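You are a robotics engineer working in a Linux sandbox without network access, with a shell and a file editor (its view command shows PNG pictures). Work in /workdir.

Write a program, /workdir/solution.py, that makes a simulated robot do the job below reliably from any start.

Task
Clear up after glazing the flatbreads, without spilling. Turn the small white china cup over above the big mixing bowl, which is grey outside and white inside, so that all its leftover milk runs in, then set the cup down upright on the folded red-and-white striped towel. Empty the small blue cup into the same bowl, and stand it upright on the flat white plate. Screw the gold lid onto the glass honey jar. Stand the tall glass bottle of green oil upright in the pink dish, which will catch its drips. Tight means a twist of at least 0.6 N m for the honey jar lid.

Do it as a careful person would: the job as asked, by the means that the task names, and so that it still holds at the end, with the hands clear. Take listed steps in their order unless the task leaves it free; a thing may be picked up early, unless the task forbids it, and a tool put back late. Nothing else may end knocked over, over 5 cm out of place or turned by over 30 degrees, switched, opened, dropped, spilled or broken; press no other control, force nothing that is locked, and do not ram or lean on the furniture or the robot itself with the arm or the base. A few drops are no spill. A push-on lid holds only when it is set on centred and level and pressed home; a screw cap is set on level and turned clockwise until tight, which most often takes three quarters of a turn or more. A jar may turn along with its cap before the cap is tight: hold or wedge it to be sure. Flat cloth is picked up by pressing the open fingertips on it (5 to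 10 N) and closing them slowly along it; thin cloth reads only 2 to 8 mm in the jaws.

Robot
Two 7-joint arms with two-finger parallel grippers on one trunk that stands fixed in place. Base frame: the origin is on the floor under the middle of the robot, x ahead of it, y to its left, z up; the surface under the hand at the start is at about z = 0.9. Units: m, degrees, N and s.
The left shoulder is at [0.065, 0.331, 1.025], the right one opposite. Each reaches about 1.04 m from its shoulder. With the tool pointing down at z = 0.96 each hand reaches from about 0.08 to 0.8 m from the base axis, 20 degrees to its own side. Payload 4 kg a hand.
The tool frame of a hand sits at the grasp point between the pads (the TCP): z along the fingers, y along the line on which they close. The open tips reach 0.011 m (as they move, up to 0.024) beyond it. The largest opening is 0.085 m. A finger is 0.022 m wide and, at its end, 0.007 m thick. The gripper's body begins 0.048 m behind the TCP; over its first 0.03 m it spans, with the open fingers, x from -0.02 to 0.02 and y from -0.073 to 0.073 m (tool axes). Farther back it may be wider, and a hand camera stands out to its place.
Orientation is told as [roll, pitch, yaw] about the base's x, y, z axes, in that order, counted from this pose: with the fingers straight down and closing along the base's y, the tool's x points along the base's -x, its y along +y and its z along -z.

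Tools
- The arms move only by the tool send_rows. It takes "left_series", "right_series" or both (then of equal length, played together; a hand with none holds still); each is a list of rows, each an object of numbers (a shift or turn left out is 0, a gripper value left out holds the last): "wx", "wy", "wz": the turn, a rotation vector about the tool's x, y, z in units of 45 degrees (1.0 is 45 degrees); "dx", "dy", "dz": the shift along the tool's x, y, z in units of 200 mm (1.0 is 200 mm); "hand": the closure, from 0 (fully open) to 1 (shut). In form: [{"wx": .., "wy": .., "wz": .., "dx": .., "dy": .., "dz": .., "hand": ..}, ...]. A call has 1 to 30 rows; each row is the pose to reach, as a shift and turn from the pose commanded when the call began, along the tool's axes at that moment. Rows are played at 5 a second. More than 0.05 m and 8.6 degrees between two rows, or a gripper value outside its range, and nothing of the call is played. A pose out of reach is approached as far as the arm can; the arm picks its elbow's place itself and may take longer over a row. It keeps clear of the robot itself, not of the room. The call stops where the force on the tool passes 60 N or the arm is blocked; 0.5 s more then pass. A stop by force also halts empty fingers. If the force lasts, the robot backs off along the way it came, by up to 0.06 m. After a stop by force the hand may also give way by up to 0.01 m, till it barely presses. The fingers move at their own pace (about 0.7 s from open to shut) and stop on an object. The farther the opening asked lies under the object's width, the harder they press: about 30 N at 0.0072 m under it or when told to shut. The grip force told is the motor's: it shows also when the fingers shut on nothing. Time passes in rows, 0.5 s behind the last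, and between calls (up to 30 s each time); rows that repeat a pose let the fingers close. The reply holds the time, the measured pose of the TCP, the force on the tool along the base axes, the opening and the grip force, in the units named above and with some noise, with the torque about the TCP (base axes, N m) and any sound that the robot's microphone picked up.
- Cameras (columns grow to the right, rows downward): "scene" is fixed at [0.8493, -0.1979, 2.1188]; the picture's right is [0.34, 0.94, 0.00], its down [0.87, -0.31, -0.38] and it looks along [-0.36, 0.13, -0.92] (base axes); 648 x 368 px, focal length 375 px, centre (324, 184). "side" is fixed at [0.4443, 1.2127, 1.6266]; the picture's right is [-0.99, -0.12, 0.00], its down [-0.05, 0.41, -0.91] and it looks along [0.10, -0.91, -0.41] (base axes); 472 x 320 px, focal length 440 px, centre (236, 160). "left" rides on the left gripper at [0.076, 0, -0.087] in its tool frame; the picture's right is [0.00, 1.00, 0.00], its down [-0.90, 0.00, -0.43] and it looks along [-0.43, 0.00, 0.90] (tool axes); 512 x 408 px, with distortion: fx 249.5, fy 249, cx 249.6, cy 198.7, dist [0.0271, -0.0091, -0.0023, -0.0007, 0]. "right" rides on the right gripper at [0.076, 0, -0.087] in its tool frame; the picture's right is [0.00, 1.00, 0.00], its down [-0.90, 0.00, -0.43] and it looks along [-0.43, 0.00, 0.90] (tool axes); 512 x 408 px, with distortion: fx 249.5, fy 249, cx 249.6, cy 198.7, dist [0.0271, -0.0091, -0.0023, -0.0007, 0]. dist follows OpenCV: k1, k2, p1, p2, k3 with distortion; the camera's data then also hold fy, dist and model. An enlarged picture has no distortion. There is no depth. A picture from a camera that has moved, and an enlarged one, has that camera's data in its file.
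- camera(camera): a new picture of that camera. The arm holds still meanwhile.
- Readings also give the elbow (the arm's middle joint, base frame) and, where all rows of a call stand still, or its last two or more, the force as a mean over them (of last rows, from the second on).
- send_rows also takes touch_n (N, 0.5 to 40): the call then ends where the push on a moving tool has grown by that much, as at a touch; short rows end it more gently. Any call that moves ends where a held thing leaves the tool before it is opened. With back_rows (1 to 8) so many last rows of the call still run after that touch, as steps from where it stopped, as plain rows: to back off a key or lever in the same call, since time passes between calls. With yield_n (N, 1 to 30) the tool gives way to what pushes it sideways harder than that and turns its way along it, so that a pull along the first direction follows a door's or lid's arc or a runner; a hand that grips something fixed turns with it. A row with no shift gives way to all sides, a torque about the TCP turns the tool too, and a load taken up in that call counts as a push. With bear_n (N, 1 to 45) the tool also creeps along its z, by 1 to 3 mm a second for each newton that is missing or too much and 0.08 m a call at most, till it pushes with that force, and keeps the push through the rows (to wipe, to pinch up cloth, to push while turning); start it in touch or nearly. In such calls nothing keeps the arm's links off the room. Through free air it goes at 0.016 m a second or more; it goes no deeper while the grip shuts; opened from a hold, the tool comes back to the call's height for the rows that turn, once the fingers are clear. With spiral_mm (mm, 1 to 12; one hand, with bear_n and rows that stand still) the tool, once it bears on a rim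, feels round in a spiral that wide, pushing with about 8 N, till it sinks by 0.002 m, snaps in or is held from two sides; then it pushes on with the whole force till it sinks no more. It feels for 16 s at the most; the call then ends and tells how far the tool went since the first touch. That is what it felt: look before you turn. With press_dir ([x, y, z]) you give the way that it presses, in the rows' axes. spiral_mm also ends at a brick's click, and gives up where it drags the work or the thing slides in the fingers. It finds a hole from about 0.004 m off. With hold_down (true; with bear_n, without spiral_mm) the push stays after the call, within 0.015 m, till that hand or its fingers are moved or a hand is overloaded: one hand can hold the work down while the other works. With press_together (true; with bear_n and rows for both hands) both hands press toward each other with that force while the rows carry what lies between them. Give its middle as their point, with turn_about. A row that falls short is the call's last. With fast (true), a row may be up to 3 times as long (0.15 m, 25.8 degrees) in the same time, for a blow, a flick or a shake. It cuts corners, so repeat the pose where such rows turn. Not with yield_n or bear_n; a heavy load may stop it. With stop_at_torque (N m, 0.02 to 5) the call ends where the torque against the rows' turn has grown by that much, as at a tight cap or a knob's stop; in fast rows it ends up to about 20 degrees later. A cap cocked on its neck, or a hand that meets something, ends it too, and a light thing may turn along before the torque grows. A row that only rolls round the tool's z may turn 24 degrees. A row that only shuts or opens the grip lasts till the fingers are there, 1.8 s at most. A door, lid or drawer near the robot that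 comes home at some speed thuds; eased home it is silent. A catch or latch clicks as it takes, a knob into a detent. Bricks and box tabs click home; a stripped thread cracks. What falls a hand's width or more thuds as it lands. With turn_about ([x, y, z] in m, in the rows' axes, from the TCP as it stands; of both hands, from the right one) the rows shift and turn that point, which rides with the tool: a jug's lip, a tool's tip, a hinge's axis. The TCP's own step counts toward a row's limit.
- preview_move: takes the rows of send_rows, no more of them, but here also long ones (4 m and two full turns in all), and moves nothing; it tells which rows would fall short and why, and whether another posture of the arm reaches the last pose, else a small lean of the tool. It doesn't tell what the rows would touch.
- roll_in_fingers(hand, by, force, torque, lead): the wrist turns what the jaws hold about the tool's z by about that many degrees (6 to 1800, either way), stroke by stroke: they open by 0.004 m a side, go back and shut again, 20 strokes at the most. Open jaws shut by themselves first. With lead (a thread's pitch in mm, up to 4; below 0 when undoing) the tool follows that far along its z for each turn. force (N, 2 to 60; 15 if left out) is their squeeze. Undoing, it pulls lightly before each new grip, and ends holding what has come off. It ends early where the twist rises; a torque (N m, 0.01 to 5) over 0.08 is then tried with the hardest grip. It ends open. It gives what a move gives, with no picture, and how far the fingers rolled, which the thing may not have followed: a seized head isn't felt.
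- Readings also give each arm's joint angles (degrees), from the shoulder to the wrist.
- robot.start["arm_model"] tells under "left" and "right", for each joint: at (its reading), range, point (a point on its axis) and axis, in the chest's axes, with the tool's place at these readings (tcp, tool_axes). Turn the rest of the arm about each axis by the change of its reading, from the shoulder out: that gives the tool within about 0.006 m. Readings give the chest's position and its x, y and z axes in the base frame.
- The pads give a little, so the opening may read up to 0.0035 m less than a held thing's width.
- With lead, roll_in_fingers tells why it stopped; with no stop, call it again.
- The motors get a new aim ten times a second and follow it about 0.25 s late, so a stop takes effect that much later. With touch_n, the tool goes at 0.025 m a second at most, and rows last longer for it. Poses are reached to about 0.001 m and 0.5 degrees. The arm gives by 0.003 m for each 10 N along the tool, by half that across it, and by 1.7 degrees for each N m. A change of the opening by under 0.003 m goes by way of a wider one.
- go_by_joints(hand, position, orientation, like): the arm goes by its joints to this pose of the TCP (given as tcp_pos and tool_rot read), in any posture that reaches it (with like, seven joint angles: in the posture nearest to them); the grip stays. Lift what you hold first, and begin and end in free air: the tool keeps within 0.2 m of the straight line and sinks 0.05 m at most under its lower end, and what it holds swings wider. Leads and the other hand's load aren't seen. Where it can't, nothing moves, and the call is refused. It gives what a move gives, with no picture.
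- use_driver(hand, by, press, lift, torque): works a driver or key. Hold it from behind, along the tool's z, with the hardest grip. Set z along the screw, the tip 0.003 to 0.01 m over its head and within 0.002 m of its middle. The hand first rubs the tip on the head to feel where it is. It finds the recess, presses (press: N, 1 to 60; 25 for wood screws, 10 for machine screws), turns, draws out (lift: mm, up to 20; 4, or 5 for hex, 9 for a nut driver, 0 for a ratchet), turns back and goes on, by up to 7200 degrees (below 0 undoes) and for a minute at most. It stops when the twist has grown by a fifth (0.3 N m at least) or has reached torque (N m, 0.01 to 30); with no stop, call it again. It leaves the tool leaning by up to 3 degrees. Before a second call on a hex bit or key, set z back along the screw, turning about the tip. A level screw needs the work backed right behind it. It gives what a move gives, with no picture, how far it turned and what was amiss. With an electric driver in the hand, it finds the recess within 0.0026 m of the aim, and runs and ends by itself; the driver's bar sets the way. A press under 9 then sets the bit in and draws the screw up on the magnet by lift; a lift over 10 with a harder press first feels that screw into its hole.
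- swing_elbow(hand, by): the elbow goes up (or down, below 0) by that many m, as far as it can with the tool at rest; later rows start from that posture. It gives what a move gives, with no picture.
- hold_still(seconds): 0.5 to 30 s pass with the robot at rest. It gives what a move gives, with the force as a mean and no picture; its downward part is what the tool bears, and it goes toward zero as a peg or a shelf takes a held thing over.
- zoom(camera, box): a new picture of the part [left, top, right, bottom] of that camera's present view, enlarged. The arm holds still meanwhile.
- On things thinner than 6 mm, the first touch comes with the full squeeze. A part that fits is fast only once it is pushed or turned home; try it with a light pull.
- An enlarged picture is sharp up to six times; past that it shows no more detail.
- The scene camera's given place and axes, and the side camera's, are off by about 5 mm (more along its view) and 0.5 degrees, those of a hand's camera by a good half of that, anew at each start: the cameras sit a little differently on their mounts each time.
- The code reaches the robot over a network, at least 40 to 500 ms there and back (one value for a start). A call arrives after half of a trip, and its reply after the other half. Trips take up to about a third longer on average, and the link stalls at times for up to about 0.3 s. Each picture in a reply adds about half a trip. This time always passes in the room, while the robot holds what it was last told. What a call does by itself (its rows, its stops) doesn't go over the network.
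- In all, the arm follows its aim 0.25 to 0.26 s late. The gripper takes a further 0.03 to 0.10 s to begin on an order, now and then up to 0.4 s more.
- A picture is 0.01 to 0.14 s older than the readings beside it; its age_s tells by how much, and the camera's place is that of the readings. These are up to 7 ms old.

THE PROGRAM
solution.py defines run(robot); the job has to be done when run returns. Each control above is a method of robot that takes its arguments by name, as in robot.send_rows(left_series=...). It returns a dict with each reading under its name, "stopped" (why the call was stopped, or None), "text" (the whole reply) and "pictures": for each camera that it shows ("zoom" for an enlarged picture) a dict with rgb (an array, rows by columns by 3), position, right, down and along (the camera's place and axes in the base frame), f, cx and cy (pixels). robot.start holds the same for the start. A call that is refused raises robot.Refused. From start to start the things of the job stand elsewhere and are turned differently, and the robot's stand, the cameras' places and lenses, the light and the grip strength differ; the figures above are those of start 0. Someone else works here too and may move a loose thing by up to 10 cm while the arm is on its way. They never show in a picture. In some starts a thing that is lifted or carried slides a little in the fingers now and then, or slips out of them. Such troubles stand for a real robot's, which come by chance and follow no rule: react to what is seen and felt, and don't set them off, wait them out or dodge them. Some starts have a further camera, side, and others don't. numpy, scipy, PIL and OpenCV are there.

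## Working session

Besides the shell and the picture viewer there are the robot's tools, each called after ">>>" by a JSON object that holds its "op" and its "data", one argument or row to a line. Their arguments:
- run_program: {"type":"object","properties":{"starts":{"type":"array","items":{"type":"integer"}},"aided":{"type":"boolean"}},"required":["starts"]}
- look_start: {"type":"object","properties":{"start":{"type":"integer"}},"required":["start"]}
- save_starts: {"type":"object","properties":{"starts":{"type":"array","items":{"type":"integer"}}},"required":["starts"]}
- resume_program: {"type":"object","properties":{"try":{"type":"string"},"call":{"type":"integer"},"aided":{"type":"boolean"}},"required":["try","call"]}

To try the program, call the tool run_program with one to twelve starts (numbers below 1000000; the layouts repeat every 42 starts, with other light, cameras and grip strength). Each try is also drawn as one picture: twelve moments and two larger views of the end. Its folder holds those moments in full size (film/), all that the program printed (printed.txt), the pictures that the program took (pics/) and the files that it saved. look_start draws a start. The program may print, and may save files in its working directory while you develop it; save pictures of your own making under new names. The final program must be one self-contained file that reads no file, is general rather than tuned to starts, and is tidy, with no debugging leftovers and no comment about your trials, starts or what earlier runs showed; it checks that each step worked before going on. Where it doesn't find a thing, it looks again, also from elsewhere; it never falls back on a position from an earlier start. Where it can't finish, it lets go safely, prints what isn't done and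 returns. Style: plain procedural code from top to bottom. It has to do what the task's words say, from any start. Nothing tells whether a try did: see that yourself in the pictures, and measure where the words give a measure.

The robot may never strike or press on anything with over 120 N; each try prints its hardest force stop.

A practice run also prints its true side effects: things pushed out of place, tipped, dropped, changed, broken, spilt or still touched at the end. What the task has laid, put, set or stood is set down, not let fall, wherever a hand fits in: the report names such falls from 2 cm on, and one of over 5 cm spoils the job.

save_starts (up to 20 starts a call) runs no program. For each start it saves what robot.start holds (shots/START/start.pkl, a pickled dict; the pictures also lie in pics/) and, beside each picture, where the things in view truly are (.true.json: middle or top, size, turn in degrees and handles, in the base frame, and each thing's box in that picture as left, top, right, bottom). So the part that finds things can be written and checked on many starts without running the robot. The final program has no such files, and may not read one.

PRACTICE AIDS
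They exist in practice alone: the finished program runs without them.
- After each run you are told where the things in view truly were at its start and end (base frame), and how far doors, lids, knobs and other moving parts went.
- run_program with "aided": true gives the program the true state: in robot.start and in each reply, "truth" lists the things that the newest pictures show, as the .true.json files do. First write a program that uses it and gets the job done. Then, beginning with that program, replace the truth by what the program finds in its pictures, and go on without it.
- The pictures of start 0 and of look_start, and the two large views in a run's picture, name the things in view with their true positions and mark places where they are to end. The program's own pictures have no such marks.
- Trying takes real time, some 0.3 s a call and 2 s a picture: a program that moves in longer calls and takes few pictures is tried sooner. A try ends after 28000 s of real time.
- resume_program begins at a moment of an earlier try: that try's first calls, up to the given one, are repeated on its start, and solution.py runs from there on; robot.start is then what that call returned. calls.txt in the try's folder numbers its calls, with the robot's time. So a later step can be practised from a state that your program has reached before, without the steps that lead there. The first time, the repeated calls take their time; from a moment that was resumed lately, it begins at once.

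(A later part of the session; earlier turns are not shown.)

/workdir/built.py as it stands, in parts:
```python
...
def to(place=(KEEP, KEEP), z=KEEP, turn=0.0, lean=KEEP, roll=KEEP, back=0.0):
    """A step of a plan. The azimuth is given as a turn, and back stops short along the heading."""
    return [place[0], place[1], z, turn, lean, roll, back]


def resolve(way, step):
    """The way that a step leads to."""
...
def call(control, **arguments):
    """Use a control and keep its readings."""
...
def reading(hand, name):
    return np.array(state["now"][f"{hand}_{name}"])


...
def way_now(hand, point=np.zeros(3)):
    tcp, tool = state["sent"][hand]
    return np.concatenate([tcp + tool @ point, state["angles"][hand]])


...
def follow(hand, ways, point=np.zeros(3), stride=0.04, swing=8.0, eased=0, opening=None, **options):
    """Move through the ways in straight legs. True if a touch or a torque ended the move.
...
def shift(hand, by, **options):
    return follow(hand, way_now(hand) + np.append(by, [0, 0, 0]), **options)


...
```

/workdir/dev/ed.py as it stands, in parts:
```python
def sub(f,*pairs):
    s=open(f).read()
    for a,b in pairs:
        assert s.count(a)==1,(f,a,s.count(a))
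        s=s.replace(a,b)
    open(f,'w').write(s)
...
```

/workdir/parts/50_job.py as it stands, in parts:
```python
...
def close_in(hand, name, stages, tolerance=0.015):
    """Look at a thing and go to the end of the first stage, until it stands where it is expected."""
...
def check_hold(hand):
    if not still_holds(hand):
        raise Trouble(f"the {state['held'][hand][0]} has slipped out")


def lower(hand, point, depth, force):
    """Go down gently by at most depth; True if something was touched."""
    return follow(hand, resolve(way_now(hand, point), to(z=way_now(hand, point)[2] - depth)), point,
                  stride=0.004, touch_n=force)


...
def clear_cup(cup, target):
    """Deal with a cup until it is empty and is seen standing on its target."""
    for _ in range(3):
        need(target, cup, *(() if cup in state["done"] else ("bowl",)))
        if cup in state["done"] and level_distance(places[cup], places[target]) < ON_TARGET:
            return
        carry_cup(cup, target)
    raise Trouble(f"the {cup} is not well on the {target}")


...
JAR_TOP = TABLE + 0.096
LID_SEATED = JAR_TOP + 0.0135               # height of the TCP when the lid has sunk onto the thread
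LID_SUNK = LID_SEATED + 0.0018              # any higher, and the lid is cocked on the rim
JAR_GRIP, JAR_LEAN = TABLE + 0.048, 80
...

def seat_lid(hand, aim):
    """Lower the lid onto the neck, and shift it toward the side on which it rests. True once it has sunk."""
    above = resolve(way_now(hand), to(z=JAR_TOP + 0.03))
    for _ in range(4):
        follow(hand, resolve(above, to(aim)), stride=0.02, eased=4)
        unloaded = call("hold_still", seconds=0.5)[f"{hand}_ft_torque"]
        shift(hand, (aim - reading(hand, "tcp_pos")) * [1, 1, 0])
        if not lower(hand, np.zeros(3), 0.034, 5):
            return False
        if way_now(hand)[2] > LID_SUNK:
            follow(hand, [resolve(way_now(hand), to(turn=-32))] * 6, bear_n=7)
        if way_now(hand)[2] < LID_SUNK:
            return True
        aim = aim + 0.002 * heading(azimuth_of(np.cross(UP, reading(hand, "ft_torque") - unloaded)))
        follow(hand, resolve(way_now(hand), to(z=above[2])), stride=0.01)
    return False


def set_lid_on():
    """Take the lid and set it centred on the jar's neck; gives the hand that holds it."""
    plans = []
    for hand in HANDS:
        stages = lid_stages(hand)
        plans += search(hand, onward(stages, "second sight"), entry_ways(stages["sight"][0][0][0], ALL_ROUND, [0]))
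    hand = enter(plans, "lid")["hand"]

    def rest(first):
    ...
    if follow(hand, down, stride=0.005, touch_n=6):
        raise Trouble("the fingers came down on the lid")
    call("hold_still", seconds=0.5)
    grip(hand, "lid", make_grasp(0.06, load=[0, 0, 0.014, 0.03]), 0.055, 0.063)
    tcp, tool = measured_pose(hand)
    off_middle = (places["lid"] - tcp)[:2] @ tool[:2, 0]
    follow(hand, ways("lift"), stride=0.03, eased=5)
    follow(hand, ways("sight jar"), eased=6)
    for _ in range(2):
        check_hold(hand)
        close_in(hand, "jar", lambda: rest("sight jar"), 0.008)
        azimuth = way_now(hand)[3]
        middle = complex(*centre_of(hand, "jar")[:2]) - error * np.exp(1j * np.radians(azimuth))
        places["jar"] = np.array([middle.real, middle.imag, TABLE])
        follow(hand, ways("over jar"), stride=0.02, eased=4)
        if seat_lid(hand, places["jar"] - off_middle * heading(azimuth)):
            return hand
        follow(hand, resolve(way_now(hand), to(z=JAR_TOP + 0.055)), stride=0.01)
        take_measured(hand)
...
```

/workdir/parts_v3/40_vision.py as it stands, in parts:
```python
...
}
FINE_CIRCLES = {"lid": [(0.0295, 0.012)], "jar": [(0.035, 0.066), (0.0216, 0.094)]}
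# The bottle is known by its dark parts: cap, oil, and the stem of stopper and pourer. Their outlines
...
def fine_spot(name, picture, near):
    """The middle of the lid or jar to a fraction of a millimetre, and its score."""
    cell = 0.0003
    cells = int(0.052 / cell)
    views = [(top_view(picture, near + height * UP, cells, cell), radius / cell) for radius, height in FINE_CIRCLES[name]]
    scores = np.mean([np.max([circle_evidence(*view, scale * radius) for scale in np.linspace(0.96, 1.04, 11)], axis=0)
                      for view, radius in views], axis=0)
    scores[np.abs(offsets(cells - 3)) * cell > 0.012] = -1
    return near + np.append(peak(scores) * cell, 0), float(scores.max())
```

```bash
cd /workdir; cat dev/ed.py; python3 - <<'EOF'
exec(open('/workdir/dev/ed.py').read())
f='parts/50_job.py'
s=open(f).read(); v=open('parts_v3/50_job.py').read()
a=s.index('def seat_lid'); b=s.index('def set_lid_on')
s=s[:a]+'''def seat_lid(hand, aim):
    """Lower the lid onto the neck, twisting it a little if it rests on the rim. True once it has sunk."""
    follow(hand, resolve(way_now(hand), to(aim, JAR_TOP + 0.028)), stride=0.02, eased=4)
    call("hold_still", seconds=0.5)
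    shift(hand, (aim - reading(hand, "tcp_pos")) * [1, 1, 0])
    if not lower(hand, np.zeros(3), 0.032, 5):
        return False
    if way_now(hand)[2] > LID_SUNK:
        follow(hand, [resolve(way_now(hand), to(turn=-40))] * 5, bear_n=8)
    return way_now(hand)[2] < LID_SUNK


'''+s[b:]
s=s.replace('LID_SUNK = LID_SEATED + 0.0018              # any higher, and the lid is cocked on the rim','LID_SUNK = LID_SEATED + 0.0025              # any higher, and the lid rests on the rim')
s=s.replace('''    for _ in range(2):
        check_hold(hand)
        close_in(hand, "jar"''','''    for _ in range(3):
        check_hold(hand)
        close_in(hand, "jar"''')
open(f,'w').write(s)
sub('parts/40_vision.py',('for scale in np.linspace(0.96, 1.04, 11)','for scale in FINE_SCALES'),
 ('FINE_CIRCLES = {','FINE_SCALES = np.arange(0.87, 1.09, 0.008)   # so close, a small error in the camera\'s place changes the size\nFINE_CIRCLES = {'))
EOF
cat parts/40_vision.py parts/45_find.py
```

```text
def sub(f,*pairs):
    s=open(f).read()
    for a,b in pairs:
        assert s.count(a)==1,(f,a,s.count(a))
        s=s.replace(a,b)
    open(f,'w').write(s)
def between(f,a,b,new):
    s=open(f).read(); i=s.index(a); j=s.index(b,i) if b else len(s)
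    open(f,'w').write(s[:i]+new+s[j:])
# ---------------------------------------------------------------- seeing

# For each thing: circular edges (radius, height) and a coloured band (tint, inner and outer radius,
# height, share of the band that shows the tint).
LOOKS = {
    "bowl": ([(0.129, 0.125), (0.123, 0.125)], ("pale", 0.0, 0.12, 0.125, 0.9)),
    "dish": ([(0.074, 0.04), (0.068, 0.04)], ("pink", 0.06, 0.074, 0.04, 0.5)),
    "plate": ([(0.0995, 0.019)], ("pale", 0.0, 0.09, 0.015, 0.9)),
    "jar": ([(0.035, 0.065), (0.0255, 0.094)], ("honey", 0.0, 0.03, 0.07, 0.4)),
    "closed jar": ([(0.035, 0.065), (0.03, 0.098)], ("gold", 0.0, 0.028, 0.1, 0.4)),
    "lid": ([(0.03, 0.011)], ("gold", 0.0, 0.031, 0.013, 0.28)),
    "white cup": ([(0.045, 0.045), (0.0385, 0.045)], ("pale", 0.0, 0.036, 0.046, 0.8)),
    "blue cup": ([(0.045, 0.045), (0.0385, 0.045)], ("pale", 0.0, 0.036, 0.046, 0.8)),
}
FINE_SCALES = np.arange(0.87, 1.09, 0.008)   # so close, a small error in the camera's place changes the size
FINE_CIRCLES = {"lid": [(0.0295, 0.012)], "jar": [(0.035, 0.066), (0.0216, 0.094)]}
# The bottle is known by its dark parts: cap, oil, and the stem of stopper and pourer. Their outlines
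# pass through points on level circles: (height, radius, width of the edge, angles from the far side).
BOTTLE_OUTLINES = [
    [(0.351, 0.016, 0.0028, (30, 55, 80, 105, 130))],
    [(0.198, 0.035, 0.008, (25, 50, 75)), (0.15, 0.041, 0.009, (90,)), (0.09, 0.043, 0.01, (95,)),
     (0.04, 0.041, 0.01, (100, 130, 160))],
    [(0.323, 0.0098, 0.004, (100, 140, 170)), (0.374, 0.0045, 0.0025, (90,)), (0.386, 0.004, 0.0025, (90,))]]


def project(picture, points):
    """Pixel columns and rows of points; points behind the camera fall outside the picture."""
    relative = points - picture["position"]
    depth = np.maximum(relative @ picture["along"], 1e-4)
    x, y = (np.clip(relative @ picture[axis] / depth, -2, 2) for axis in ("right", "down"))
    k1, k2, p1, p2, k3 = picture["dist"] if "dist" in picture else np.zeros(5)
    r2 = x * x + y * y
    radial = 1 + r2 * (k1 + r2 * (k2 + r2 * k3))
    x, y = (x * radial + 2 * p1 * x * y + p2 * (r2 + 2 * x * x),
            y * radial + 2 * p2 * x * y + p1 * (r2 + 2 * y * y))
    return picture["cx"] + picture["f"] * x, picture["cy"] + picture.get("fy", picture["f"]) * y


def develop(picture):
    """Add the colours relative to the picture's own grey, which takes out exposure and cast."""
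    rgb = np.asarray(picture["rgb"], np.float32)
    some = rgb[::4, ::4].reshape(-1, 3)
    bright = np.percentile(some.mean(1), 75) + 1
    plain = some[(some.min(1) > 0.55 * some.max(1)) & (some.min(1) > 0.36 * bright) & (some.max(1) < 250)]
    grey = np.median(plain, axis=0) if len(plain) > 50 else np.full(3, bright)
    colours = np.float32((rgb + 0.03 * bright) / (grey + 0.03 * bright))
    return dict(picture, colours=colours, clear=np.ones(rgb.shape[:2], np.float32))


def clear_view(picture, screens):
    """Mask of the pixels that none of the balls (x, y, z, radius) covers."""
    rows, columns = picture["rgb"].shape[:2]
    y, x = np.mgrid[2:rows:4, 2:columns:4][..., None]
    rays = picture["along"] + ((x - picture["cx"]) * picture["right"] + (y - picture["cy"]) * picture["down"]) / picture["f"]
    centres, radii = screens[:, :3] - picture["position"], screens[:, 3]
    tangents = (centres ** 2).sum(1) - radii ** 2
    away = tangents > 0.02 ** 2
    covered = rays @ centres[away].T > np.linalg.norm(rays, axis=2, keepdims=True) * np.sqrt(tangents[away])
    return cv2.resize(np.float32(~covered.any(2)), (columns, rows))


def sample(picture, points, blur=0.0):
    """The colours at a grid of points, and which of them are in view."""
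    columns, rows = (np.float32(pixels - 0.5) for pixels in project(picture, points))
    colours = cv2.GaussianBlur(picture["colours"], (0, 0), blur) if blur > 0.5 else picture["colours"]
    seen = cv2.remap(picture["clear"], columns, rows, cv2.INTER_LINEAR) > 0.9
    return cv2.remap(colours, columns, rows, cv2.INTER_LINEAR, borderMode=cv2.BORDER_REPLICATE), np.float32(seen)


def level_grid(centre, cells, cell):
    steps = np.arange(-cells, cells + 1) * cell
    return centre + np.stack(np.broadcast_arrays(steps[:, None], steps[None], 0.0), axis=-1)


def top_view(picture, centre, cells, cell):
    """The level plane through centre as seen from above (rows along x), and what of it is in view."""
    pixels_in_cell = cell * picture["f"] / np.linalg.norm(centre - picture["position"])
    return sample(picture, level_grid(centre, cells, cell), 0.4 * pixels_in_cell)


def offsets(radius):
    """Complex offsets of the cells of a square kernel."""
    steps = np.arange(-int(radius) - 3, int(radius) + 4)
    return steps[:, None] + 1j * steps[None]


def gather(image, kernel):
    return cv2.filter2D(np.float32(image), -1, np.float32(kernel), borderType=cv2.BORDER_CONSTANT)


def band_mean(image, seen, inner, outer):
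    """Mean of an image over the ring between two radii (cells) round each cell."""
    distance = np.abs(offsets(outer))
    band = np.clip(outer + 0.5 - distance, 0, 1) * np.clip(distance - inner + 1, 0, 1)
    band /= band.sum()
    return gather(image * seen, band) / np.maximum(gather(seen, band), 0.6)


def circle_evidence(view, seen, radius):
    """How well edges follow a circle of that radius (cells) round each cell, up to about 1."""
    smooth = cv2.GaussianBlur(np.log(view), (0, 0), 0.8)
    slope = np.gradient(smooth, axis=0) + 1j * np.gradient(smooth, axis=1)
    edges = seen * (slope ** 2).mean(2) / ((np.abs(slope) ** 2).mean(2) + 0.008 ** 2)
    offset = offsets(radius)
    ring = np.exp(-0.5 * ((np.abs(offset) - radius) / 0.7) ** 2)
    ring /= ring.sum()
    normals = ring * np.exp(2j * np.angle(offset))
    return (gather(edges.real, normals.real) + gather(edges.imag, normals.imag)) / np.maximum(gather(seen, ring), 0.6)


def tint(kind, view, cell):
    """Mask of the cells that show a kind of colour."""
    red, green, blue = view.transpose(2, 0, 1)
    redness, yellowness = np.log(red / green), np.log(green / blue)
    if kind == "pale":
        return (green > 0.6) & (redness < 0.15) & (yellowness < 0.2)
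    if kind == "pink":
        return (redness > 0.22) & (yellowness < -0.06)
    if kind == "honey":
        return (redness > 0.3) & (red < 1.0)
    if kind == "gold":
        return (yellowness > 0.27) & (redness < 0.4)
    if kind == "wood":
        return (yellowness > 0.17) & (redness < 0.4) & (green > 0.6)
    reds = np.uint8(redness > 0.35)
    brush = np.uint8(np.abs(offsets(0.018 / cell)) <= 0.018 / cell)
    stripes = reds & ~cv2.morphologyEx(reds, cv2.MORPH_OPEN, brush)
    return cv2.morphologyEx(stripes, cv2.MORPH_CLOSE, brush) > 0


def bottle_likeness(picture, feet):
    """How clearly the dark parts stand out along their outlines, for a grid of places."""
    x, y, z = (feet - picture["position"]).transpose(2, 0, 1)
    parts = []
    for circles in BOTTLE_OUTLINES:
        contrasts, shown = [], []
        for height, radius, width, angles in circles:
            for angle in (*angles, *np.negative(angles)):
                outward = heading(azimuth_of((x, y)) + angle)
                (inner, _), (outer, seen) = (sample(picture, feet + height * UP + (radius + step) * outward)
                                             for step in (-width, width))
                contrasts.append(seen * np.tanh(np.log(outer.max(2) / inner.max(2)) / 0.25))
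                shown.append(seen)
        parts.append(np.mean(contrasts, axis=0) / np.maximum(np.mean(shown, axis=0), 0.7))
    cap, oil, stem = parts
    slant = np.clip(2.5 * np.hypot(x, y) / np.abs(z) - 0.5, 0, 1)   # from straight above the cap hides the stem
    return 0.5 * np.minimum(cap, oil) + 0.5 * (cap + oil + 2 * slant * stem) / (2 + 2 * slant)


def towel_likeness(picture, centre, cells, cell):
    """How well a disc is filled with stripes; what is hidden counts neither for nor against."""
    view, seen = top_view(picture, centre + SEAT["towel"] * UP, cells, cell)
    votes = (tint("striped", view, cell) - 0.3) * seen
    return (0.3 + band_mean(votes, np.ones_like(seen), 0, 0.09 / cell)) / 0.8


def likeness(name, picture, centre, cells, cell):
    """For each cell round centre, how much the picture looks as if the thing stood there."""
    if name == "bottle":
        return bottle_likeness(picture, level_grid(centre, cells, cell))
    if name == "towel":
        return towel_likeness(picture, centre, cells, cell)
    closed = name == "jar" and "lid" in state["done"]
    circles, (kind, inner, outer, height, share) = LOOKS["closed jar" if closed else name]
    view, seen = top_view(picture, centre + height * UP, cells, cell)
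    colour = np.minimum(band_mean(tint(kind, view, cell), seen, inner / cell, outer / cell) / share, 1)
    if name == "lid":   # the end of a wooden pin looks much like it, above all at the picture's edge
        x, y, _ = level_grid(centre, cells, cell).transpose(2, 0, 1)
        colour *= (clutter_distance(x, y) > 0.01) * band_mean(seen, np.ones_like(seen), 0, 0.045 / cell) ** 2
    edges = [circle_evidence(*top_view(picture, centre + height * UP, cells, cell), radius / cell)
             for radius, height in circles]
    return colour * np.mean(edges, axis=0)


def peak(scores):
    """Row and column of the highest score, to a fraction of a cell, counted from the middle."""
    i, j = np.add(np.unravel_index(np.argmax(scores[1:-1, 1:-1]), np.subtract(scores.shape, 2)), 1)
    fine = [np.clip((a - c) / min(2 * (a - 2 * b + c), -1e-9), -0.5, 0.5)
            for a, b, c in (scores[i - 1:i + 2, j], scores[i, j - 1:j + 2])]
    return np.array([i, j]) + fine - len(scores) // 2


def spot(name, picture, near, reach, taken=()):
    """Best place for a thing within reach of near, apart from taken (place, radius), and its score."""
    radius = SHAPES[name][0][0]
    cell = max(radius / 45, 0.8 * np.linalg.norm(near - picture["position"]) / picture["f"], reach / 220)
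    cells = int((reach + 1.7 * radius) / cell) + 4
    scores = likeness(name, picture, near, cells, cell)
    ground = offsets(cells - 3) * cell + complex(*near[:2])
    away = np.abs(ground - complex(*near[:2]))
    scores[(away > reach) | (ground.real < 0.15) | (np.abs(ground) > 1.2)] = -1
    for place, size in taken:
        scores[np.abs(ground - complex(*place[:2])) < size] = -1
    favoured = scores + 0.1 * (away < 0.025)   # in doubt, a thing is where it was
    return near + np.append(peak(favoured) * cell, 0), float(scores.flat[favoured.argmax()])


def fine_spot(name, picture, near):
    """The middle of the lid or jar to a fraction of a millimetre, and its score."""
    cell = 0.0003
    cells = int(0.052 / cell)
    views = [(top_view(picture, near + height * UP, cells, cell), radius / cell) for radius, height in FINE_CIRCLES[name]]
    scores = np.mean([np.max([circle_evidence(*view, scale * radius) for scale in FINE_SCALES], axis=0)
                      for view, radius in views], axis=0)
    scores[np.abs(offsets(cells - 3)) * cell > 0.012] = -1
    return near + np.append(peak(scores) * cell, 0), float(scores.max())


# ---------------------------------------------------------------- finding the things

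CUPS = ("white cup", "blue cup")
FAIR_SCORE, SURE_SCORE = 0.45, 0.62
BARELY_BLUE = 0.16
STRAY = 0.13   # how far from its last place a thing is looked for


def held_names():
    return [name for name, _ in state["held"].values()]


def screens(sought):
    """Balls that cover what may hide a thing: both arms, what they hold, and the bottle."""
    found = []
    for hand in HANDS:
        name, grasp = state["held"].get(hand, (None, make_grasp()))
        load = grasp["load"] + [0, 0, 0, 0.007] if name != sought else ()
        frames = *(value[None] for value in measured_pose(hand)), *forward(hand, joints_now(hand)[None])[2:]
        centres, radii = balls(frames, make_grasp(reading(hand, "gripper_width"), load=load))
        found += list(np.column_stack([centres[0], radii]))
    if "bottle" in places and "bottle" not in (sought, *held_names()):
        found += [[*(places["bottle"] + height * UP), 0.046] for height in (0.05, 0.1, 0.15, 0.2)]
    return np.array(found)


def photograph(camera, sought=None, box=None):
    """A picture, or an enlarged part of it, with whatever hides the thing sought masked out."""
    if box is None:
        picture = call("camera", camera=camera)["pictures"][camera]
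    else:
        picture = call("zoom", camera=camera, box=box)["pictures"]["zoom"]
    return dict(develop(picture), clear=clear_view(picture, screens(sought)))


def enlarge(camera, picture, sought, foot, half, top):
    """An enlarged picture of the space round a place, or None if that is out of the camera's view."""
    corners = foot + np.array([[x, y, z] for x in (-half, half) for y in (-half, half) for z in (0, top)])
    rows, columns = picture["rgb"].shape[:2]
    pixels = np.clip(np.column_stack(project(picture, corners)), 0, [columns, rows]).astype(int)
    if np.ptp(pixels, axis=0).min() < 16:
        return None
    return photograph(camera, sought, [*pixels.min(0).tolist(), *pixels.max(0).tolist()])


def others_than(name, shift=0.0):
    """Spots where the thing cannot be because another stands there."""
    stacks = [set(pair) for pair in PAIRS if pair[0] not in CUPS or pair[0] in state["done"]]
    return [(place - shift, SHAPES[other][0][0] + 0.5 * SHAPES[name][0][0]) for other, place in places.items()
            if other not in (name, *held_names()) and {name, other} not in stacks]


def note(name, place):
    """Keep a thing's place, with its foot on whatever it belongs on if that lies under it."""
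    seats = [SEAT[under] for top, under in PAIRS if top == name and under in SEAT and under in places
             and level_distance(place, places[under]) < SHAPES[under][0][0]]
    places[name] = np.append(place[:2], TABLE + sum(seats))


def scene_drift(place):
    """What to add to a place seen by the scene camera, judged by what the hand cameras saw."""
    if not state["drift"]:
        return np.zeros(3)
    spots, drifts = (np.array(values) for values in zip(*state["drift"].values()))
    odd = np.linalg.norm(drifts - np.median(drifts, axis=0), axis=1) / 0.012
    weights = 1 / (np.linalg.norm(spots - place, axis=1) ** 2 + 0.03) / (1 + odd ** 4)
    return weights @ drifts / weights.sum() * [1, 1, 0]


def look_from_above(name, near=None, reach=STRAY, least=FAIR_SCORE):
    """Look for a thing in an enlarged scene picture and note its place. Gives its score, or 0."""
    near = places[name] if near is None else near
    drift = scene_drift(near)
    picture = enlarge("scene", state["scene"], name, near - drift, reach + 1.3 * SHAPES[name][0][0], SHAPES[name][-1][1])
    if picture is None:
        return 0
    place, score = spot(name, picture, near - drift, reach, others_than(name, drift))
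    if score < least:
        return 0
    note(name, place + drift)
    state["above"][name], state["blueness"][name] = place, blueness(picture, place)
    return score


def look_by_hand(hand, name, reach=STRAY):
    """Look for a thing with a hand's camera and note its place. Gives its score, or 0."""
    place, score = spot(name, photograph(hand, name), places[name], reach, others_than(name))
    if score < FAIR_SCORE:
        return 0
    seen_above = state["above"].pop(name, None)
    if (seen_above is not None and level_distance(place, seen_above) < 0.03 and score > SURE_SCORE
            and name not in ("towel", "bottle")):
        state["drift"][name] = place, place - seen_above
    note(name, place)
    return score


def look_again(hand, name):
    """Find a thing on the way to it, from the hand or else from above; gives how far it was off."""
    before = places[name]
    if not (look_by_hand(hand, name) or look_from_above(name)):
        raise Trouble(f"lost sight of the {name}")
    return level_distance(before, places[name])


def has_moved(hand, name, must_show=False):
    """Look past a load at the thing that it is bound for. Its place stays unless it is clearly off."""
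    before, seen_above = places[name], dict(state["above"])
    if not (look_from_above(name) or look_by_hand(hand, name)) and must_show:
        raise Trouble(f"lost sight of the {name}")
    if level_distance(before, places[name]) > 0.022:
        return True
    places[name], state["above"] = before, seen_above
    return False


def blueness(picture, foot):
    """How much bluer than its inside the outer wall of a cup looks."""
    view, _ = top_view(picture, foot + 0.043 * UP, 60, 0.001)
    blue, radius = np.log(view[..., 2] / view[..., 0]), np.abs(offsets(57))
    return np.percentile(blue[(radius > 40) & (radius < 54)], 95) - np.median(blue[(radius > 33) & (radius < 41)])


def map_clutter():
    """Note where the wooden pins lie, which are the only other tall things near the job."""
    view, seen = top_view(state["scene"], TABLE_MIDDLE + 0.03 * UP, MAP_CELLS, MAP_CELL)
    wood = np.uint8(tint("wood", view, MAP_CELL) * seen)
    count, labels, stats, _ = cv2.connectedComponentsWithStats(cv2.morphologyEx(wood, cv2.MORPH_OPEN, np.ones((3, 3))))
    long = [label for label in range(1, count) if np.hypot(*stats[label, 2:4]) > 0.15 / MAP_CELL]
    distance = cv2.distanceTransform(np.uint8(~np.isin(labels, long)), cv2.DIST_L2, 5) * MAP_CELL
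    state["clutter"] = np.clip(distance - 0.01, 0, 1)


def is_bare(place, name):
    """Whether the scene picture shows bare table, with room for the thing, at a place."""
    radius = SHAPES[name][0][0] + 0.02
    view, seen = top_view(state["scene"], place - scene_drift(place), 20, MAP_CELL)
    coloured = np.ptp(np.log(view), axis=2) > 0.3
    return (place[0] > 0.3 and seen[20, 20] and band_mean(coloured, seen, 0, radius / MAP_CELL)[20, 20] < 0.05
            and all(level_distance(place, other) > size + radius for other, size in others_than(name)))


def search_from_above(name):
    """Enlarge the likeliest spots of the scene picture, then all parts of the table; gives the best score."""
    tried, best, whole = [], 0, photograph("scene", name)
    for _ in range(3):
        near, _ = spot(name, whole, TABLE_MIDDLE, 0.85, others_than(name) + tried)
        tried.append((near, 0.05))
        best = look_from_above(name, near + scene_drift(near), 0.04, max(best, FAIR_SCORE)) or best
        if best > SURE_SCORE:
            return best
    for x in (0.35, 0.63, 0.91):
        for y in (-0.14, 0.14, -0.42, 0.42, -0.7):
            best = look_from_above(name, np.array([x, y, TABLE]), 0.2, max(best, FAIR_SCORE)) or best
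            if best > SURE_SCORE:
                return best
    return best


def search_by_hand(name):
    """Look over the table from both hands' cameras. True if the thing was found."""
    for hand in HANDS:
        for azimuth in (-50, 0, 50):
            way = np.array([*(shoulder_of(hand) + 0.3 * heading(azimuth))[:2], TABLE + 0.48, azimuth, 50, 0])
            plans = search(hand, [([[to()]], make_grasp(), surroundings(hand))], way[None])
            if plans:
                enter(plans, "table")
                ahead = (way[:3] + 0.25 * heading(azimuth)) * [1, 1, 0] + TABLE * UP
                picture = photograph(hand, name)
                place, score = spot(name, picture, ahead, 0.45, others_than(name))
                if score > (FAIR_SCORE + SURE_SCORE) / 2:
                    note(name, place)
                    state["blueness"][name] = blueness(picture, place)
                    return True
    return False


def find(*names):
    """Bring the places of these things up to date, with the arms out of the way."""
    for name in names:
        if not (name in places and look_from_above(name)):
            places.pop(name, None)
            if not search_from_above(name):
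                search_by_hand(name)
                park_both()
    white, blue = (state["blueness"].get(cup, BARELY_BLUE) for cup in CUPS)
    if white > blue and not state["done"]:
        for notes in (places, state["above"], state["blueness"]):
            notes.update({other: notes.pop(cup) for cup, other in zip(CUPS, CUPS[::-1]) if cup in notes})


def need(*names):
    """Find these things and the bottle, which the arms must keep away from."""
    find(*dict.fromkeys(("bottle", *names)))
    for name in names:
        if name not in places:
            raise Trouble(f"cannot find the {name}")


def survey():
    """Clear the scene camera's view and find everything."""
    draw_back()
    state["scene"] = photograph("scene")
    map_clutter()
    find("bottle", "dish", "bowl", "towel", "plate", "jar", "lid", *CUPS)
```

```bash
cd /workdir; cat parts/10_kin.py parts/20_plan.py; ./build.sh; dev/all.sh $(seq -s, 0 41)
```

```text
# ---------------------------------------------------------------- kinematics

def attitude(angles):
    """Tool axes for (azimuth, lean, roll); takes one triple or many."""
    angles = np.asarray(angles, float) * [1, -1, 1] + [0, 180, 180]
    return Rotation.from_euler("ZYZ", angles, degrees=True).as_matrix()


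def tool_pose(way, point):
    """TCP and tool axes that put the work point, given in tool axes, on the way."""
    axes = attitude(way[..., 3:])
    return way[..., :3] - axes @ point, axes


def heading(azimuth):
    angle = np.radians(azimuth)
    return np.stack([np.cos(angle), np.sin(angle), np.zeros_like(angle)], axis=-1)


def azimuth_of(vector):
    return np.degrees(np.arctan2(vector[1], vector[0]))


def level_distance(a, b):
    return float(np.linalg.norm(np.subtract(a[:2], b[:2])))


def shoulder_of(hand):
    return state["arms"][hand]["points"][1]


def read_arm_models(start):
    chest, origin = np.array(start["chest axes"]).T, np.array(start["chest position"])
    state["arms"] = {}
    for hand, model in start["arm_model"].items():
        axes = np.array(model["axis"]) @ chest.T
        axes /= np.linalg.norm(axes, axis=1, keepdims=True)
        state["arms"][hand] = {
            "at": np.radians(model["at"]),
            "range": np.radians(model["range"]),
            "points": np.array(model["point"]) @ chest.T + origin,
            "axes": axes,
            "skews": [np.cross(np.eye(3), axis) for axis in axes],
            "tcp": chest @ model["tcp"] + origin,
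            "tool": Rotation.from_matrix(chest @ np.array(model["tool_axes"]).T).as_matrix(),
        }


def forward(hand, joints):
    """TCP, tool axes, joint points and joint axes for a batch of postures."""
    arm = state["arms"][hand]
    count = len(joints)
    turn, shift = np.broadcast_to(np.eye(3), (count, 3, 3)), np.zeros((count, 3))
    points, axes = np.empty((count, 7, 3)), np.empty((count, 7, 3))
    for j, skew in enumerate(arm["skews"]):
        points[:, j] = turn @ arm["points"][j] + shift
        axes[:, j] = turn @ arm["axes"][j]
        angle = (joints[:, j] - arm["at"][j])[:, None, None]
        turn = turn @ (np.eye(3) + np.sin(angle) * skew + (1 - np.cos(angle)) * (skew @ skew))
        shift = points[:, j] - turn @ arm["points"][j]
    return turn @ arm["tcp"] + shift, turn @ arm["tool"], points, axes


def inverse(hand, joints, tcp, tool, rounds):
    """Least joint motion toward the poses, as the arm itself moves; also gives the last miss."""
    for _ in range(rounds):
        at, axes_now, points, axes = forward(hand, joints)
        twist = 0.5 * np.cross(axes_now, tool, axis=-2).sum(-1)
        miss = np.concatenate([tcp - at, 0.3 * twist], axis=1)
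        columns = np.concatenate([np.cross(axes, at[:, None] - points), 0.3 * axes], axis=2)
        normal = columns.transpose(0, 2, 1) @ columns + 1e-4 * np.eye(6)
        step = (columns @ np.linalg.solve(normal, miss[..., None]))[..., 0]
        joints = joints + step / np.maximum(1, np.abs(step).max(1, keepdims=True) / 0.5)
    return joints, np.linalg.norm(miss, axis=1)


def postures(hand, tcp, tool, tries):
    """Several postures for each pose, and the index of the pose that each belongs to."""
    index = np.repeat(np.arange(len(tcp)), tries)
    low, high = [-70, -10, -80, 50, -110, -90, -150], [70, 60, 80, 130, 110, 100, 150]
    joints = np.radians(state["random"].uniform(low, high, (len(index), 7)))
    joints, miss = inverse(hand, joints, tcp[index], tool[index], 18)
    return (joints[miss < 1e-3] + np.pi) % (2 * np.pi) - np.pi, index[miss < 1e-3]


# ---------------------------------------------------------------- planning

# Balls that cover the hand (tool axes: x, y, z, radius) and the arm (share of the link, radius).
HAND_BALLS = np.array([
    [0, 0, -0.075, 0.032], [0, 0, -0.115, 0.042], [-0.037, 0, -0.1, 0.02], [0.08, 0, -0.095, 0.02],
    [0.055, 0.025, -0.155, 0.025], [0.055, -0.025, -0.155, 0.025], [0, 0, -0.16, 0.043],
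    [0, 0, -0.21, 0.043], [0, 0, -0.26, 0.052], [0, 0, -0.31, 0.064]])
FOREARM = np.array([[0.0, 0.072], [0.2, 0.06], [0.4, 0.05], [0.6, 0.05], [0.8, 0.055]])
UPPER_ARM = np.array([[0.2, 0.06], [0.4, 0.055], [0.6, 0.055], [0.8, 0.062]])
TRUNK = (-0.01, 0.0, 0.045, 2.0)
CLUTTER_TOP = TABLE + 0.06
SWING_ROOM = 0.1
PARKED = np.radians([-65, -15, 0, 72, 0, 105, 0])   # folded, high and turned outward, out of the scene camera's way
JOINT_STRENGTH = np.array([34.8, 34.8, 34.8, 34.8, 7.5, 7.5, 7.5])


def make_grasp(opening=FULL_OPENING, point=(0, 0, 0), load=(), weight=0.0):
    """What the planner knows of a hand: opening, work point, balls and weight of its load."""
    return {"opening": opening, "point": np.array(point, float), "load": np.reshape(load, (-1, 4)), "weight": weight}


def balls(frames, grasp):
    """Centres and radii of balls over the load, fingers, hand and arm, in this order."""
    tcp, tool, points, _ = frames
    half = grasp["opening"] / 2
    fingers = [[0, side * y, z, radius] for side in (1, -1) for y, z, radius in
               ((half + 0.004, 0.005, 0.014), (half + 0.012, -0.027, 0.017), (0.03 + half / 2, -0.06, 0.02))]
    rigid = np.vstack([grasp["load"], fingers, HAND_BALLS])
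    shoulder, elbow, wrist = points[:, None, 1], points[:, None, 3], points[:, None, 5]
    centres = np.concatenate([tcp[:, None] + rigid[:, :3] @ tool.transpose(0, 2, 1),
                              elbow + FOREARM[:, :1] * (wrist - elbow),
                              shoulder + UPPER_ARM[:, :1] * (elbow - shoulder)], axis=1)
    return centres, np.concatenate([rigid[:, 3], FOREARM[:, 1], UPPER_ARM[:, 1]])


def surroundings(hand, ignore=(), partner=False):
    """Upright cylinders (x, y, radius, top) and the other arm's balls that a hand must miss."""
    cylinders = [TRUNK] + [(*place[:2], radius, place[2] + height) for name, place in places.items()
                           if name not in ignore for radius, height in SHAPES[name]]
    other = other_hand(hand)
    cylinders.append((*state["arms"][other]["points"][0][:2], 0.06, 1.08))
    centres, radii = balls(forward(other, joints_now(other)[None]), make_grasp())
    return np.array(cylinders), np.column_stack([centres[0], radii + (-0.03 if partner else 0.02)])


def clutter_distance(x, y):
    """Level distance to the nearest thing on the table that is not part of the job."""
    index = [np.clip(np.round((value - middle) / MAP_CELL).astype(int) + MAP_CELLS, 0, 2 * MAP_CELLS)
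             for value, middle in zip((x, y), TABLE_MIDDLE)]
    return state["clutter"][tuple(index)]


def joint_loads(frames, weight):
    """Torque of the arm's own weight and of its load on each joint."""
    tcp, _, points, axes = frames
    moments = np.zeros_like(points)
    for centre, force, joints in ((points[:, 3], 19.4, 3), (points[:, 5], 19.3, 5), (tcp, 10.0 + weight, 6)):
        moments[:, :joints] += force * (centre[:, None] - points[:, :joints])
    return moments[..., 0] * axes[..., 1] - moments[..., 1] * axes[..., 0]


def droop(hand, joints):
    """Cost of an elbow well under its highest place, which is not where the arm puts it by itself."""
    shoulder, elbow, wrist = forward(hand, joints)[2][:, [1, 3, 5]].transpose(1, 0, 2)
    axis = (wrist - shoulder) / np.linalg.norm(wrist - shoulder, axis=1, keepdims=True)
    outward = elbow - shoulder - ((elbow - shoulder) * axis).sum(1, keepdims=True) * axis
    highest = np.linalg.norm(outward, axis=1) * np.linalg.norm(axis[:, :2], axis=1)
    return 80 * np.maximum(highest - outward[:, 2] - 0.08, 0)


def lock(joints):
    """Cost of postures in which axes of the shoulder and wrist line up, so that the arm may turn either way."""
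    sine, cosine = np.sin(joints.T), np.cos(joints.T)
    freedom = np.linalg.norm([sine[1] * cosine[4], sine[5] * cosine[2], sine[1] * sine[5]], axis=0)
    return 25 * np.maximum(1 - freedom / 0.3, 0) ** 2


def gaps(centres, radii, around):
    """Distance from each ball to the nearest part of the surroundings."""
    x, y, z = np.moveaxis(centres.astype(np.float32), -1, 0)
    cylinders, others = around
    gap = np.hypot(clutter_distance(x, y), np.maximum(z - CLUTTER_TOP, 0))
    for cx, cy, radius, top in cylinders.tolist():
        aside, above = np.maximum(np.sqrt((x - cx) ** 2 + (y - cy) ** 2) - radius, 0), np.maximum(z - top, 0)
        gap = np.minimum(gap, np.sqrt(aside ** 2 + above ** 2))
    for cx, cy, cz, radius in others[others[:, 3] > 0.018].tolist():
        gap = np.minimum(gap, np.sqrt((x - cx) ** 2 + (y - cy) ** 2 + (z - cz) ** 2) - radius)
    return gap - radii


def risk(hand, joints, grasp, around, leeway=0):
    """Cost of each posture: grows near things and joint limits, infinite where it is not safe.

    With a leeway of 1 the margins are narrower, for a move that is already under way.
    """
    arm = state["arms"][hand]
    frames = forward(hand, joints)
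    centres, radii = balls(frames, grasp)
    gap = gaps(centres, radii, around).min(1)
    tips, whole_hand = len(grasp["load"]) + 6, len(radii) - len(FOREARM) - len(UPPER_ARM)
    over_table = (centres[..., 2] - radii)[:, tips:].min(1) - TABLE
    shoulder, elbow = frames[2][:, 1], frames[2][:, 3]
    for share in (-0.3, 0.0, 0.3, 0.6):
        own = shoulder + share * ((elbow - shoulder) if share > 0 else 0.42 * UP)
        apart = np.linalg.norm(centres[:, :whole_hand] - own[:, None], axis=2) - radii[:whole_hand]
        gap = np.minimum(gap, apart.min(1) - 0.06)
    slack = np.degrees(np.minimum(joints - arm["range"][:, 0], arm["range"][:, 1] - joints)).min(1)
    strain = np.abs(joint_loads(frames, grasp["weight"])) / JOINT_STRENGTH
    cost = (12 * np.maximum(1 - gap / 0.05, 0) ** 2 + 3 * np.maximum(1 - over_table / 0.03, 0) ** 2
            + 6 * np.maximum(1 - slack / 15, 0) ** 2
            + (150 * np.maximum(strain - 0.82, 0) ** 2 + 600 * np.maximum(strain - 0.94, 0) ** 2).sum(1)
            + 20 * np.maximum(-0.03 - elbow[:, 0], 0) + 20 * np.maximum(TABLE + 0.2 - elbow[:, 2], 0))
    safe = (gap > 0.005 - 0.006 * leeway) & (over_table > 0.002 - 0.004 * leeway) & (slack > 3 - 2 * leeway)
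    return np.where(safe & (strain.max(1) < 1 + 0.028 * leeway), cost, np.inf)


def trace(hand, joints, start, goal, grasp, around, leeway):
    """Follow a straight leg from each posture; gives the end postures and the legs' costs."""
    change = goal - start
    steps = np.maximum(np.linalg.norm(change[:, :3], axis=1) / 0.04, np.linalg.norm(change[:, 3:], axis=1) / 10)
    steps = np.maximum(np.ceil(steps), 1).astype(int)
    joints, cost = joints.copy(), steps.astype(float)
    for k in range(1, steps.max() + 1):
        live = np.flatnonzero((steps >= k) & np.isfinite(cost))
        if not len(live):
            break
        way = start[live] + change[live] * (k / steps[live])[:, None]
        moved, miss = inverse(hand, joints[live], *tool_pose(way, grasp["point"]), 3)
        stride = np.degrees(np.abs(moved - joints[live]).max(1))
        cost[live] += np.where(miss < 0.002 + 0.006 * leeway, (stride / 14) ** 4, np.inf)
        cost[live] += lock(moved) + risk(hand, moved, grasp, around, leeway)
        joints[live] = moved
    return joints, cost


def to(place=(KEEP, KEEP), z=KEEP, turn=0.0, lean=KEEP, roll=KEEP, back=0.0):
    """A step of a plan. The azimuth is given as a turn, and back stops short along the heading."""
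    return [place[0], place[1], z, turn, lean, roll, back]


def resolve(way, step):
    """The way that a step leads to."""
    step = np.asarray(step, float)
    goal = np.where(np.isnan(step[..., :6]), way, step[..., :6])
    goal[..., 3] = way[..., 3] + step[..., 3]
    goal[..., :3] -= step[..., 6:] * heading(goal[..., 3])
    return goal


def entry_ways(step, azimuths, leans):
    return np.array([resolve(np.array([0, 0, 0, azimuth, lean, 0.0]), step) for azimuth in azimuths for lean in leans])


def search(hand, stages, entries=None):
    """Beam search through stages of (alternative step lists, grasp, surroundings).

    It begins at the hand's present way, or at any posture for any of the entry ways. Gives
    plans, cheapest first: cost, first posture, first way, and the ways of each stage.
    """
    _, grasp, around = stages[0]
    if entries is None:
        joints, ways, cost = joints_now(hand)[None], way_now(hand, grasp["point"])[None], np.zeros(1)
    else:
        joints, index = postures(hand, *tool_pose(entries, grasp["point"]), max(20, 1000 // len(entries)))
        ways = entries[index]
        if not len(joints):
            return []
        travel = np.degrees(np.abs(joints - joints_now(hand)))
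        cost = travel.max(1) / 15 + travel[:, :3].sum(1) / 40 + droop(hand, joints)
        cost += 3 * risk(hand, joints, grasp, around)
    first, history = joints, ways[:, None]
    for options, grasp, around in stages:
        options = np.array(options, float)
        order = np.argsort(cost)
        order = order[np.isfinite(cost[order])]
        if not len(order):
            return []
        kinds = np.column_stack([history[order, -1, 3] // 20, np.round(joints[order][:, [2, 4]] / 0.7)])
        order = order[np.sort(np.unique(kinds, axis=0, return_index=True)[1])][:max(12, 500 // len(options))]
        parent, steps = np.repeat(order, len(options)), np.tile(options, (len(order), 1, 1))
        first, history, joints, cost = first[parent], history[parent], joints[parent], cost[parent]
        for k in range(steps.shape[1]):
            goal = resolve(history[:, -1], steps[:, k])
            joints, extra = trace(hand, joints, history[:, -1], goal, grasp, around, entries is None)
            history, cost = np.concatenate([history, goal[:, None]], axis=1), cost + extra
            alive = np.isfinite(cost)
            if not alive.any():
                return []
            first, history, joints, cost, steps = (a[alive] for a in (first, history, joints, cost, steps))
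    cuts = np.cumsum([len(options[0]) for options, _, _ in stages])[:-1]
    return [{"hand": hand, "cost": cost[i], "posture": first[i], "entry": history[i, 0],
             "legs": np.split(history[i, 1:], cuts), "grasp": stages[0][1]} for i in np.argsort(cost)[:8]]


def swing_costs(hand, starts, goals, ends, around):
    """Cost of going by the joints from each start to its goal, on a route between the two ends.

    The arm strays from the even path, so each part of it needs more room the farther it is from the ends.
    """
    grasp = make_grasp(float(reading(hand, "gripper_width")))
    path = np.linspace(starts, goals, 20).reshape(-1, 7)
    centres, radii = balls(forward(hand, path), grasp)
    first, last = (np.linalg.norm(centres - end, axis=2) for end in balls(forward(hand, ends), grasp)[0])
    room = np.minimum(gaps(centres, radii, around), centres[..., 2] - radii - TABLE)
    lack = np.maximum(np.minimum(0.6 * np.minimum(first, last), SWING_ROOM) - room, 0).max(1)
    danger = risk(hand, path, grasp, around)
    danger = np.where(first[:, 0] < 0.02, np.minimum(danger, 30), danger)
    span = np.degrees(np.abs(goals - starts).max(1))
    cost = 4 + (span / 10 + 0.1) * (1 + danger.reshape(20, -1).mean(0)) + 3e4 * lack.reshape(20, -1).max(0) ** 2
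    return np.where(span > 0, cost, 0)


def stand_offs(hand, joints):
    """A posture itself, and postures with the hand raised or drawn back from there."""
    tcp, tool, _, _ = forward(hand, np.tile(joints, (3, 1)))
    away = np.outer([0.11, 0.2, 0.07], UP) - np.outer([0, 0, 0.08], tool[0, :, 2])
    return np.vstack([joints, inverse(hand, np.tile(joints, (3, 1)), tcp + away, tool, 10)[0]])


def joint_route(hand, goal, direct, partner):
    """Postures that lead the empty arm clear of everything to the goal, or None."""
    ends, around, random = np.array([joints_now(hand), goal]), surroundings(hand, partner=partner), state["random"]
    leaving, arriving = (stand_offs(hand, end) for end in ends)
    between = ends[0] + random.uniform(0.1, 0.9, (80, 1)) * (goal - ends[0])
    vias = np.vstack([between + random.normal(0, [0.5, 0.3, 0.4, 0.4, 0.4, 0.4, 0.3], (80, 7)),
                      PARKED + random.normal(0, [0.8, 0.2, 0.3, 0.2, 0.5, 0.3, 0.5], (80, 7))])
    routes, costs = ends[:1, None], np.zeros(1)
    for layer in (leaving, np.vstack([leaving, vias]) if direct else vias, arriving, ends[1:]):
        starts, goals = np.repeat(routes[:, -1], len(layer), 0), np.tile(layer, (len(routes), 1))
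        legs = swing_costs(hand, starts, goals, ends, around).reshape(len(routes), -1)
        totals = costs[:, None] + legs + droop(hand, layer)
        routes, costs = np.concatenate([routes[totals.argmin(0)], layer[:, None]], axis=1), totals.min(0)
    return list(routes[0, 1:][np.diff(routes[0], axis=0).any(1)]) if np.isfinite(costs[0]) else None


start 0 OK   cpu 14 sim 255 (joints 84) calls 100 pics 71 white:r238/40 blue :r232/40 lid:r66 jar:l25 bottl:l34
start 2 OK   cpu 16 sim 252 (joints 76) calls 98 pics 71 white:l228/40 blue :l230/40 lid:r69 jar:l31 bottl:l25
start 4 OK   cpu 15 sim 259 (joints 91) calls 94 pics 71 white:l237/40 blue :l241/40 lid:r63 jar:l52 bottl:l36
start 6 OK   cpu 16 sim 250 (joints 85) calls 97 pics 71 white:r234/40 blue :l225/40 lid:r53 jar:l29 bottl:l53
start 8 OK   cpu 19 sim 346 (joints 119) calls 133 pics 84 white:r239/40 blue :r237/40 lid:r55 jar:l24 bottl:l23 dish:l27 bottl:l39~1 dish:l18
start 10 OK   cpu 16 sim 264 (joints 86) calls 101 pics 71 white:r237/40 blue :l232/47 lid:r57 jar:l24 bottl:l60
start 12 OK   cpu 16 sim 268 (joints 93) calls 101 pics 71 white:l237/40 blue :l233/40 lid:r103 jar:l73 bottl:l62~6
start 14 OK   cpu 15 sim 261 (joints 88) calls 100 pics 71 white:r239/40 blue :r235/40 lid:r57 jar:l29 bottl:l33
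start 16 OK   cpu 14 sim 268 (joints 88) calls 105 pics 71 white:r240/40 blue :r230/40 lid:r57 jar:l25 bottl:l69~1
start 18 OK   cpu 16 sim 255 (joints 75) calls 99 pics 71 white:r238/40 blue :r232/40 lid:r65 jar:l25 bottl:l26
start 20 OK   cpu 17 sim 270 (joints 90) calls 104 pics 71 white:r243/40 blue :r233/40 lid:r61 jar:l23 bottl:l44~1
start 22 OK   cpu 17 sim 250 (joints 81) calls 95 pics 71 white:r236/40 blue :l227/40 lid:r59 jar:l24 bottl:l44
start 24 OK   cpu 17 sim 261 (joints 83) calls 104 pics 71 white:r236/40 blue :r250/40 lid:r61 jar:l25 bottl:l28
start 26 OK   cpu 21 sim 297 (joints 108) calls 116 pics 79 white:r239/40 blue :l245/40 lid:r58 jar:l25 dish:l20 bottl:l33 dish:l16
start 28 OK   cpu 19 sim 252 (joints 82) calls 94 pics 71 white:l235/40 blue :l230/40 lid:r62 jar:l25 bottl:l28
start 30 OK   cpu 20 sim 296 (joints 95) calls 120 pics 79 white:r238/40 blue :r257/47 lid:r60 jar:l24 dish:l28 bottl:l35 dish:l16
start 32 OK   cpu 18 sim 255 (joints 81) calls 101 pics 71 white:l228/40 blue :l234/40 lid:r57 jar:l25 bottl:l35
start 34 OK   cpu 18 sim 269 (joints 84) calls 103 pics 71 white:l237/40 blue :l226/40 lid:r86 jar:l57~0 bottl:l30
start 36 OK   cpu 21 sim 307 (joints 111) calls 122 pics 79 white:r241/40 blue :r231/40 lid:r59 jar:l23 dish:l16 bottl:l52 dish:l15
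start 38 OK   cpu 19 sim 261 (joints 82) calls 100 pics 71 white:r238/40 blue :l235/40 lid:r60 jar:l25 bottl:l35
start 40 OK   cpu 23 sim 333 (joints 108) calls 133 pics 84 white:r237/40 blue :r231/40 lid:r57 jar:l25 bottl:l23 dish:l22 bottl:l36 dish:l18
start 1 OK   cpu 15 sim 268 (joints 86) calls 101 pics 71 white:r238/40 blue :r230/40 lid:r83 jar:l28 bottl:l30
start 3 OK   cpu 15 sim 267 (joints 95) calls 101 pics 71 white:r245/40 blue :r244/40 lid:r59 jar:l35 bottl:l37
start 5 OK   cpu 16 sim 253 (joints 83) calls 96 pics 71 white:r238/40 blue :l229/40 lid:r60 jar:l25 bottl:l24
start 7 OK   cpu 17 sim 259 (joints 90) calls 95 pics 71 white:l236/40 blue :l228/40 lid:r60 jar:l29 bottl:l38
start 9 OK   cpu 15 sim 263 (joints 86) calls 102 pics 71 white:r243/40 blue :r229/40 lid:r76 jar:l41 bottl:l42~6
start 11 OK   cpu 19 sim 327 (joints 124) calls 127 pics 79 white:r243/40 blue :r234/47 lid:r61 jar:l23 dish:l31 bottl:l40 dish:l19
start 13 OK   cpu 18 sim 297 (joints 108) calls 112 pics 79 white:l233/40 blue :l245/40 lid:r61 jar:l47 dish:l16 bottl:l35 dish:l16
start 15 OK   cpu 15 sim 255 (joints 85) calls 98 pics 71 white:r238/40 blue :l230/40 lid:r59 jar:l25 bottl:l39
start 17 OK   cpu 20 sim 324 (joints 109) calls 124 pics 79 white:r242/40 blue :r227/40 lid:r58 jar:l41 dish:l57 bottl:l39 dish:l23
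start 19 OK   cpu 18 sim 306 (joints 107) calls 125 pics 79 white:r238/40 blue :r230/40 lid:r57 jar:l26 dish:l32 bottl:l36 dish:l16
start 21 OK   cpu 17 sim 268 (joints 92) calls 101 pics 71 white:l234/40 blue :l230/40 lid:r64 jar:l29 bottl:l26
start 23 OK   cpu 19 sim 313 (joints 115) calls 127 pics 79 white:r237/40 blue :r228/40 lid:r59 jar:l24 dish:l20 bottl:l39 dish:l15
start 25 OK   cpu 16 sim 265 (joints 82) calls 104 pics 71 white:r242/40 blue :r233/40 lid:r57 jar:l22 bottl:l41
start 27 OK   cpu 23 sim 324 (joints 108) calls 122 pics 79 white:r232/40 blue :r234/40 lid:r58 jar:l43 dish:r42 bottl:r37 dish:l36
start 29 OK   cpu 21 sim 306 (joints 110) calls 124 pics 79 white:r235/40 blue :r229/40 lid:r81 jar:l54 dish:l16 bottl:l40~1 dish:l16
start 31 OK   cpu 18 sim 261 (joints 87) calls 99 pics 71 white:l228/40 blue :l224/40 lid:r64 jar:l25 bottl:l40
start 33 OK   cpu 20 sim 298 (joints 106) calls 116 pics 79 white:r242/40 blue :l239/40 lid:r62 jar:l25 dish:l15 bottl:l44 dish:l15
start 35 OK   cpu 18 sim 302 (joints 104) calls 121 pics 79 white:r238/40 blue :r230/40 lid:r55 jar:l29 dish:l19 bottl:l35 dish:l18
start 37 OK   cpu 19 sim 251 (joints 82) calls 96 pics 71 white:l237/40 blue :l228/40 lid:r62 jar:l26 bottl:l29
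start 39 OK   cpu 21 sim 305 (joints 101) calls 123 pics 79 white:r241/40 blue :r241/40 lid:r61 jar:l25 dish:l24 bottl:l35 dish:l19
start 41 OK   cpu 18 sim 266 (joints 89) calls 106 pics 71 white:r237/40 blue :l249/40 lid:r63 jar:l27 bottl:l38
```

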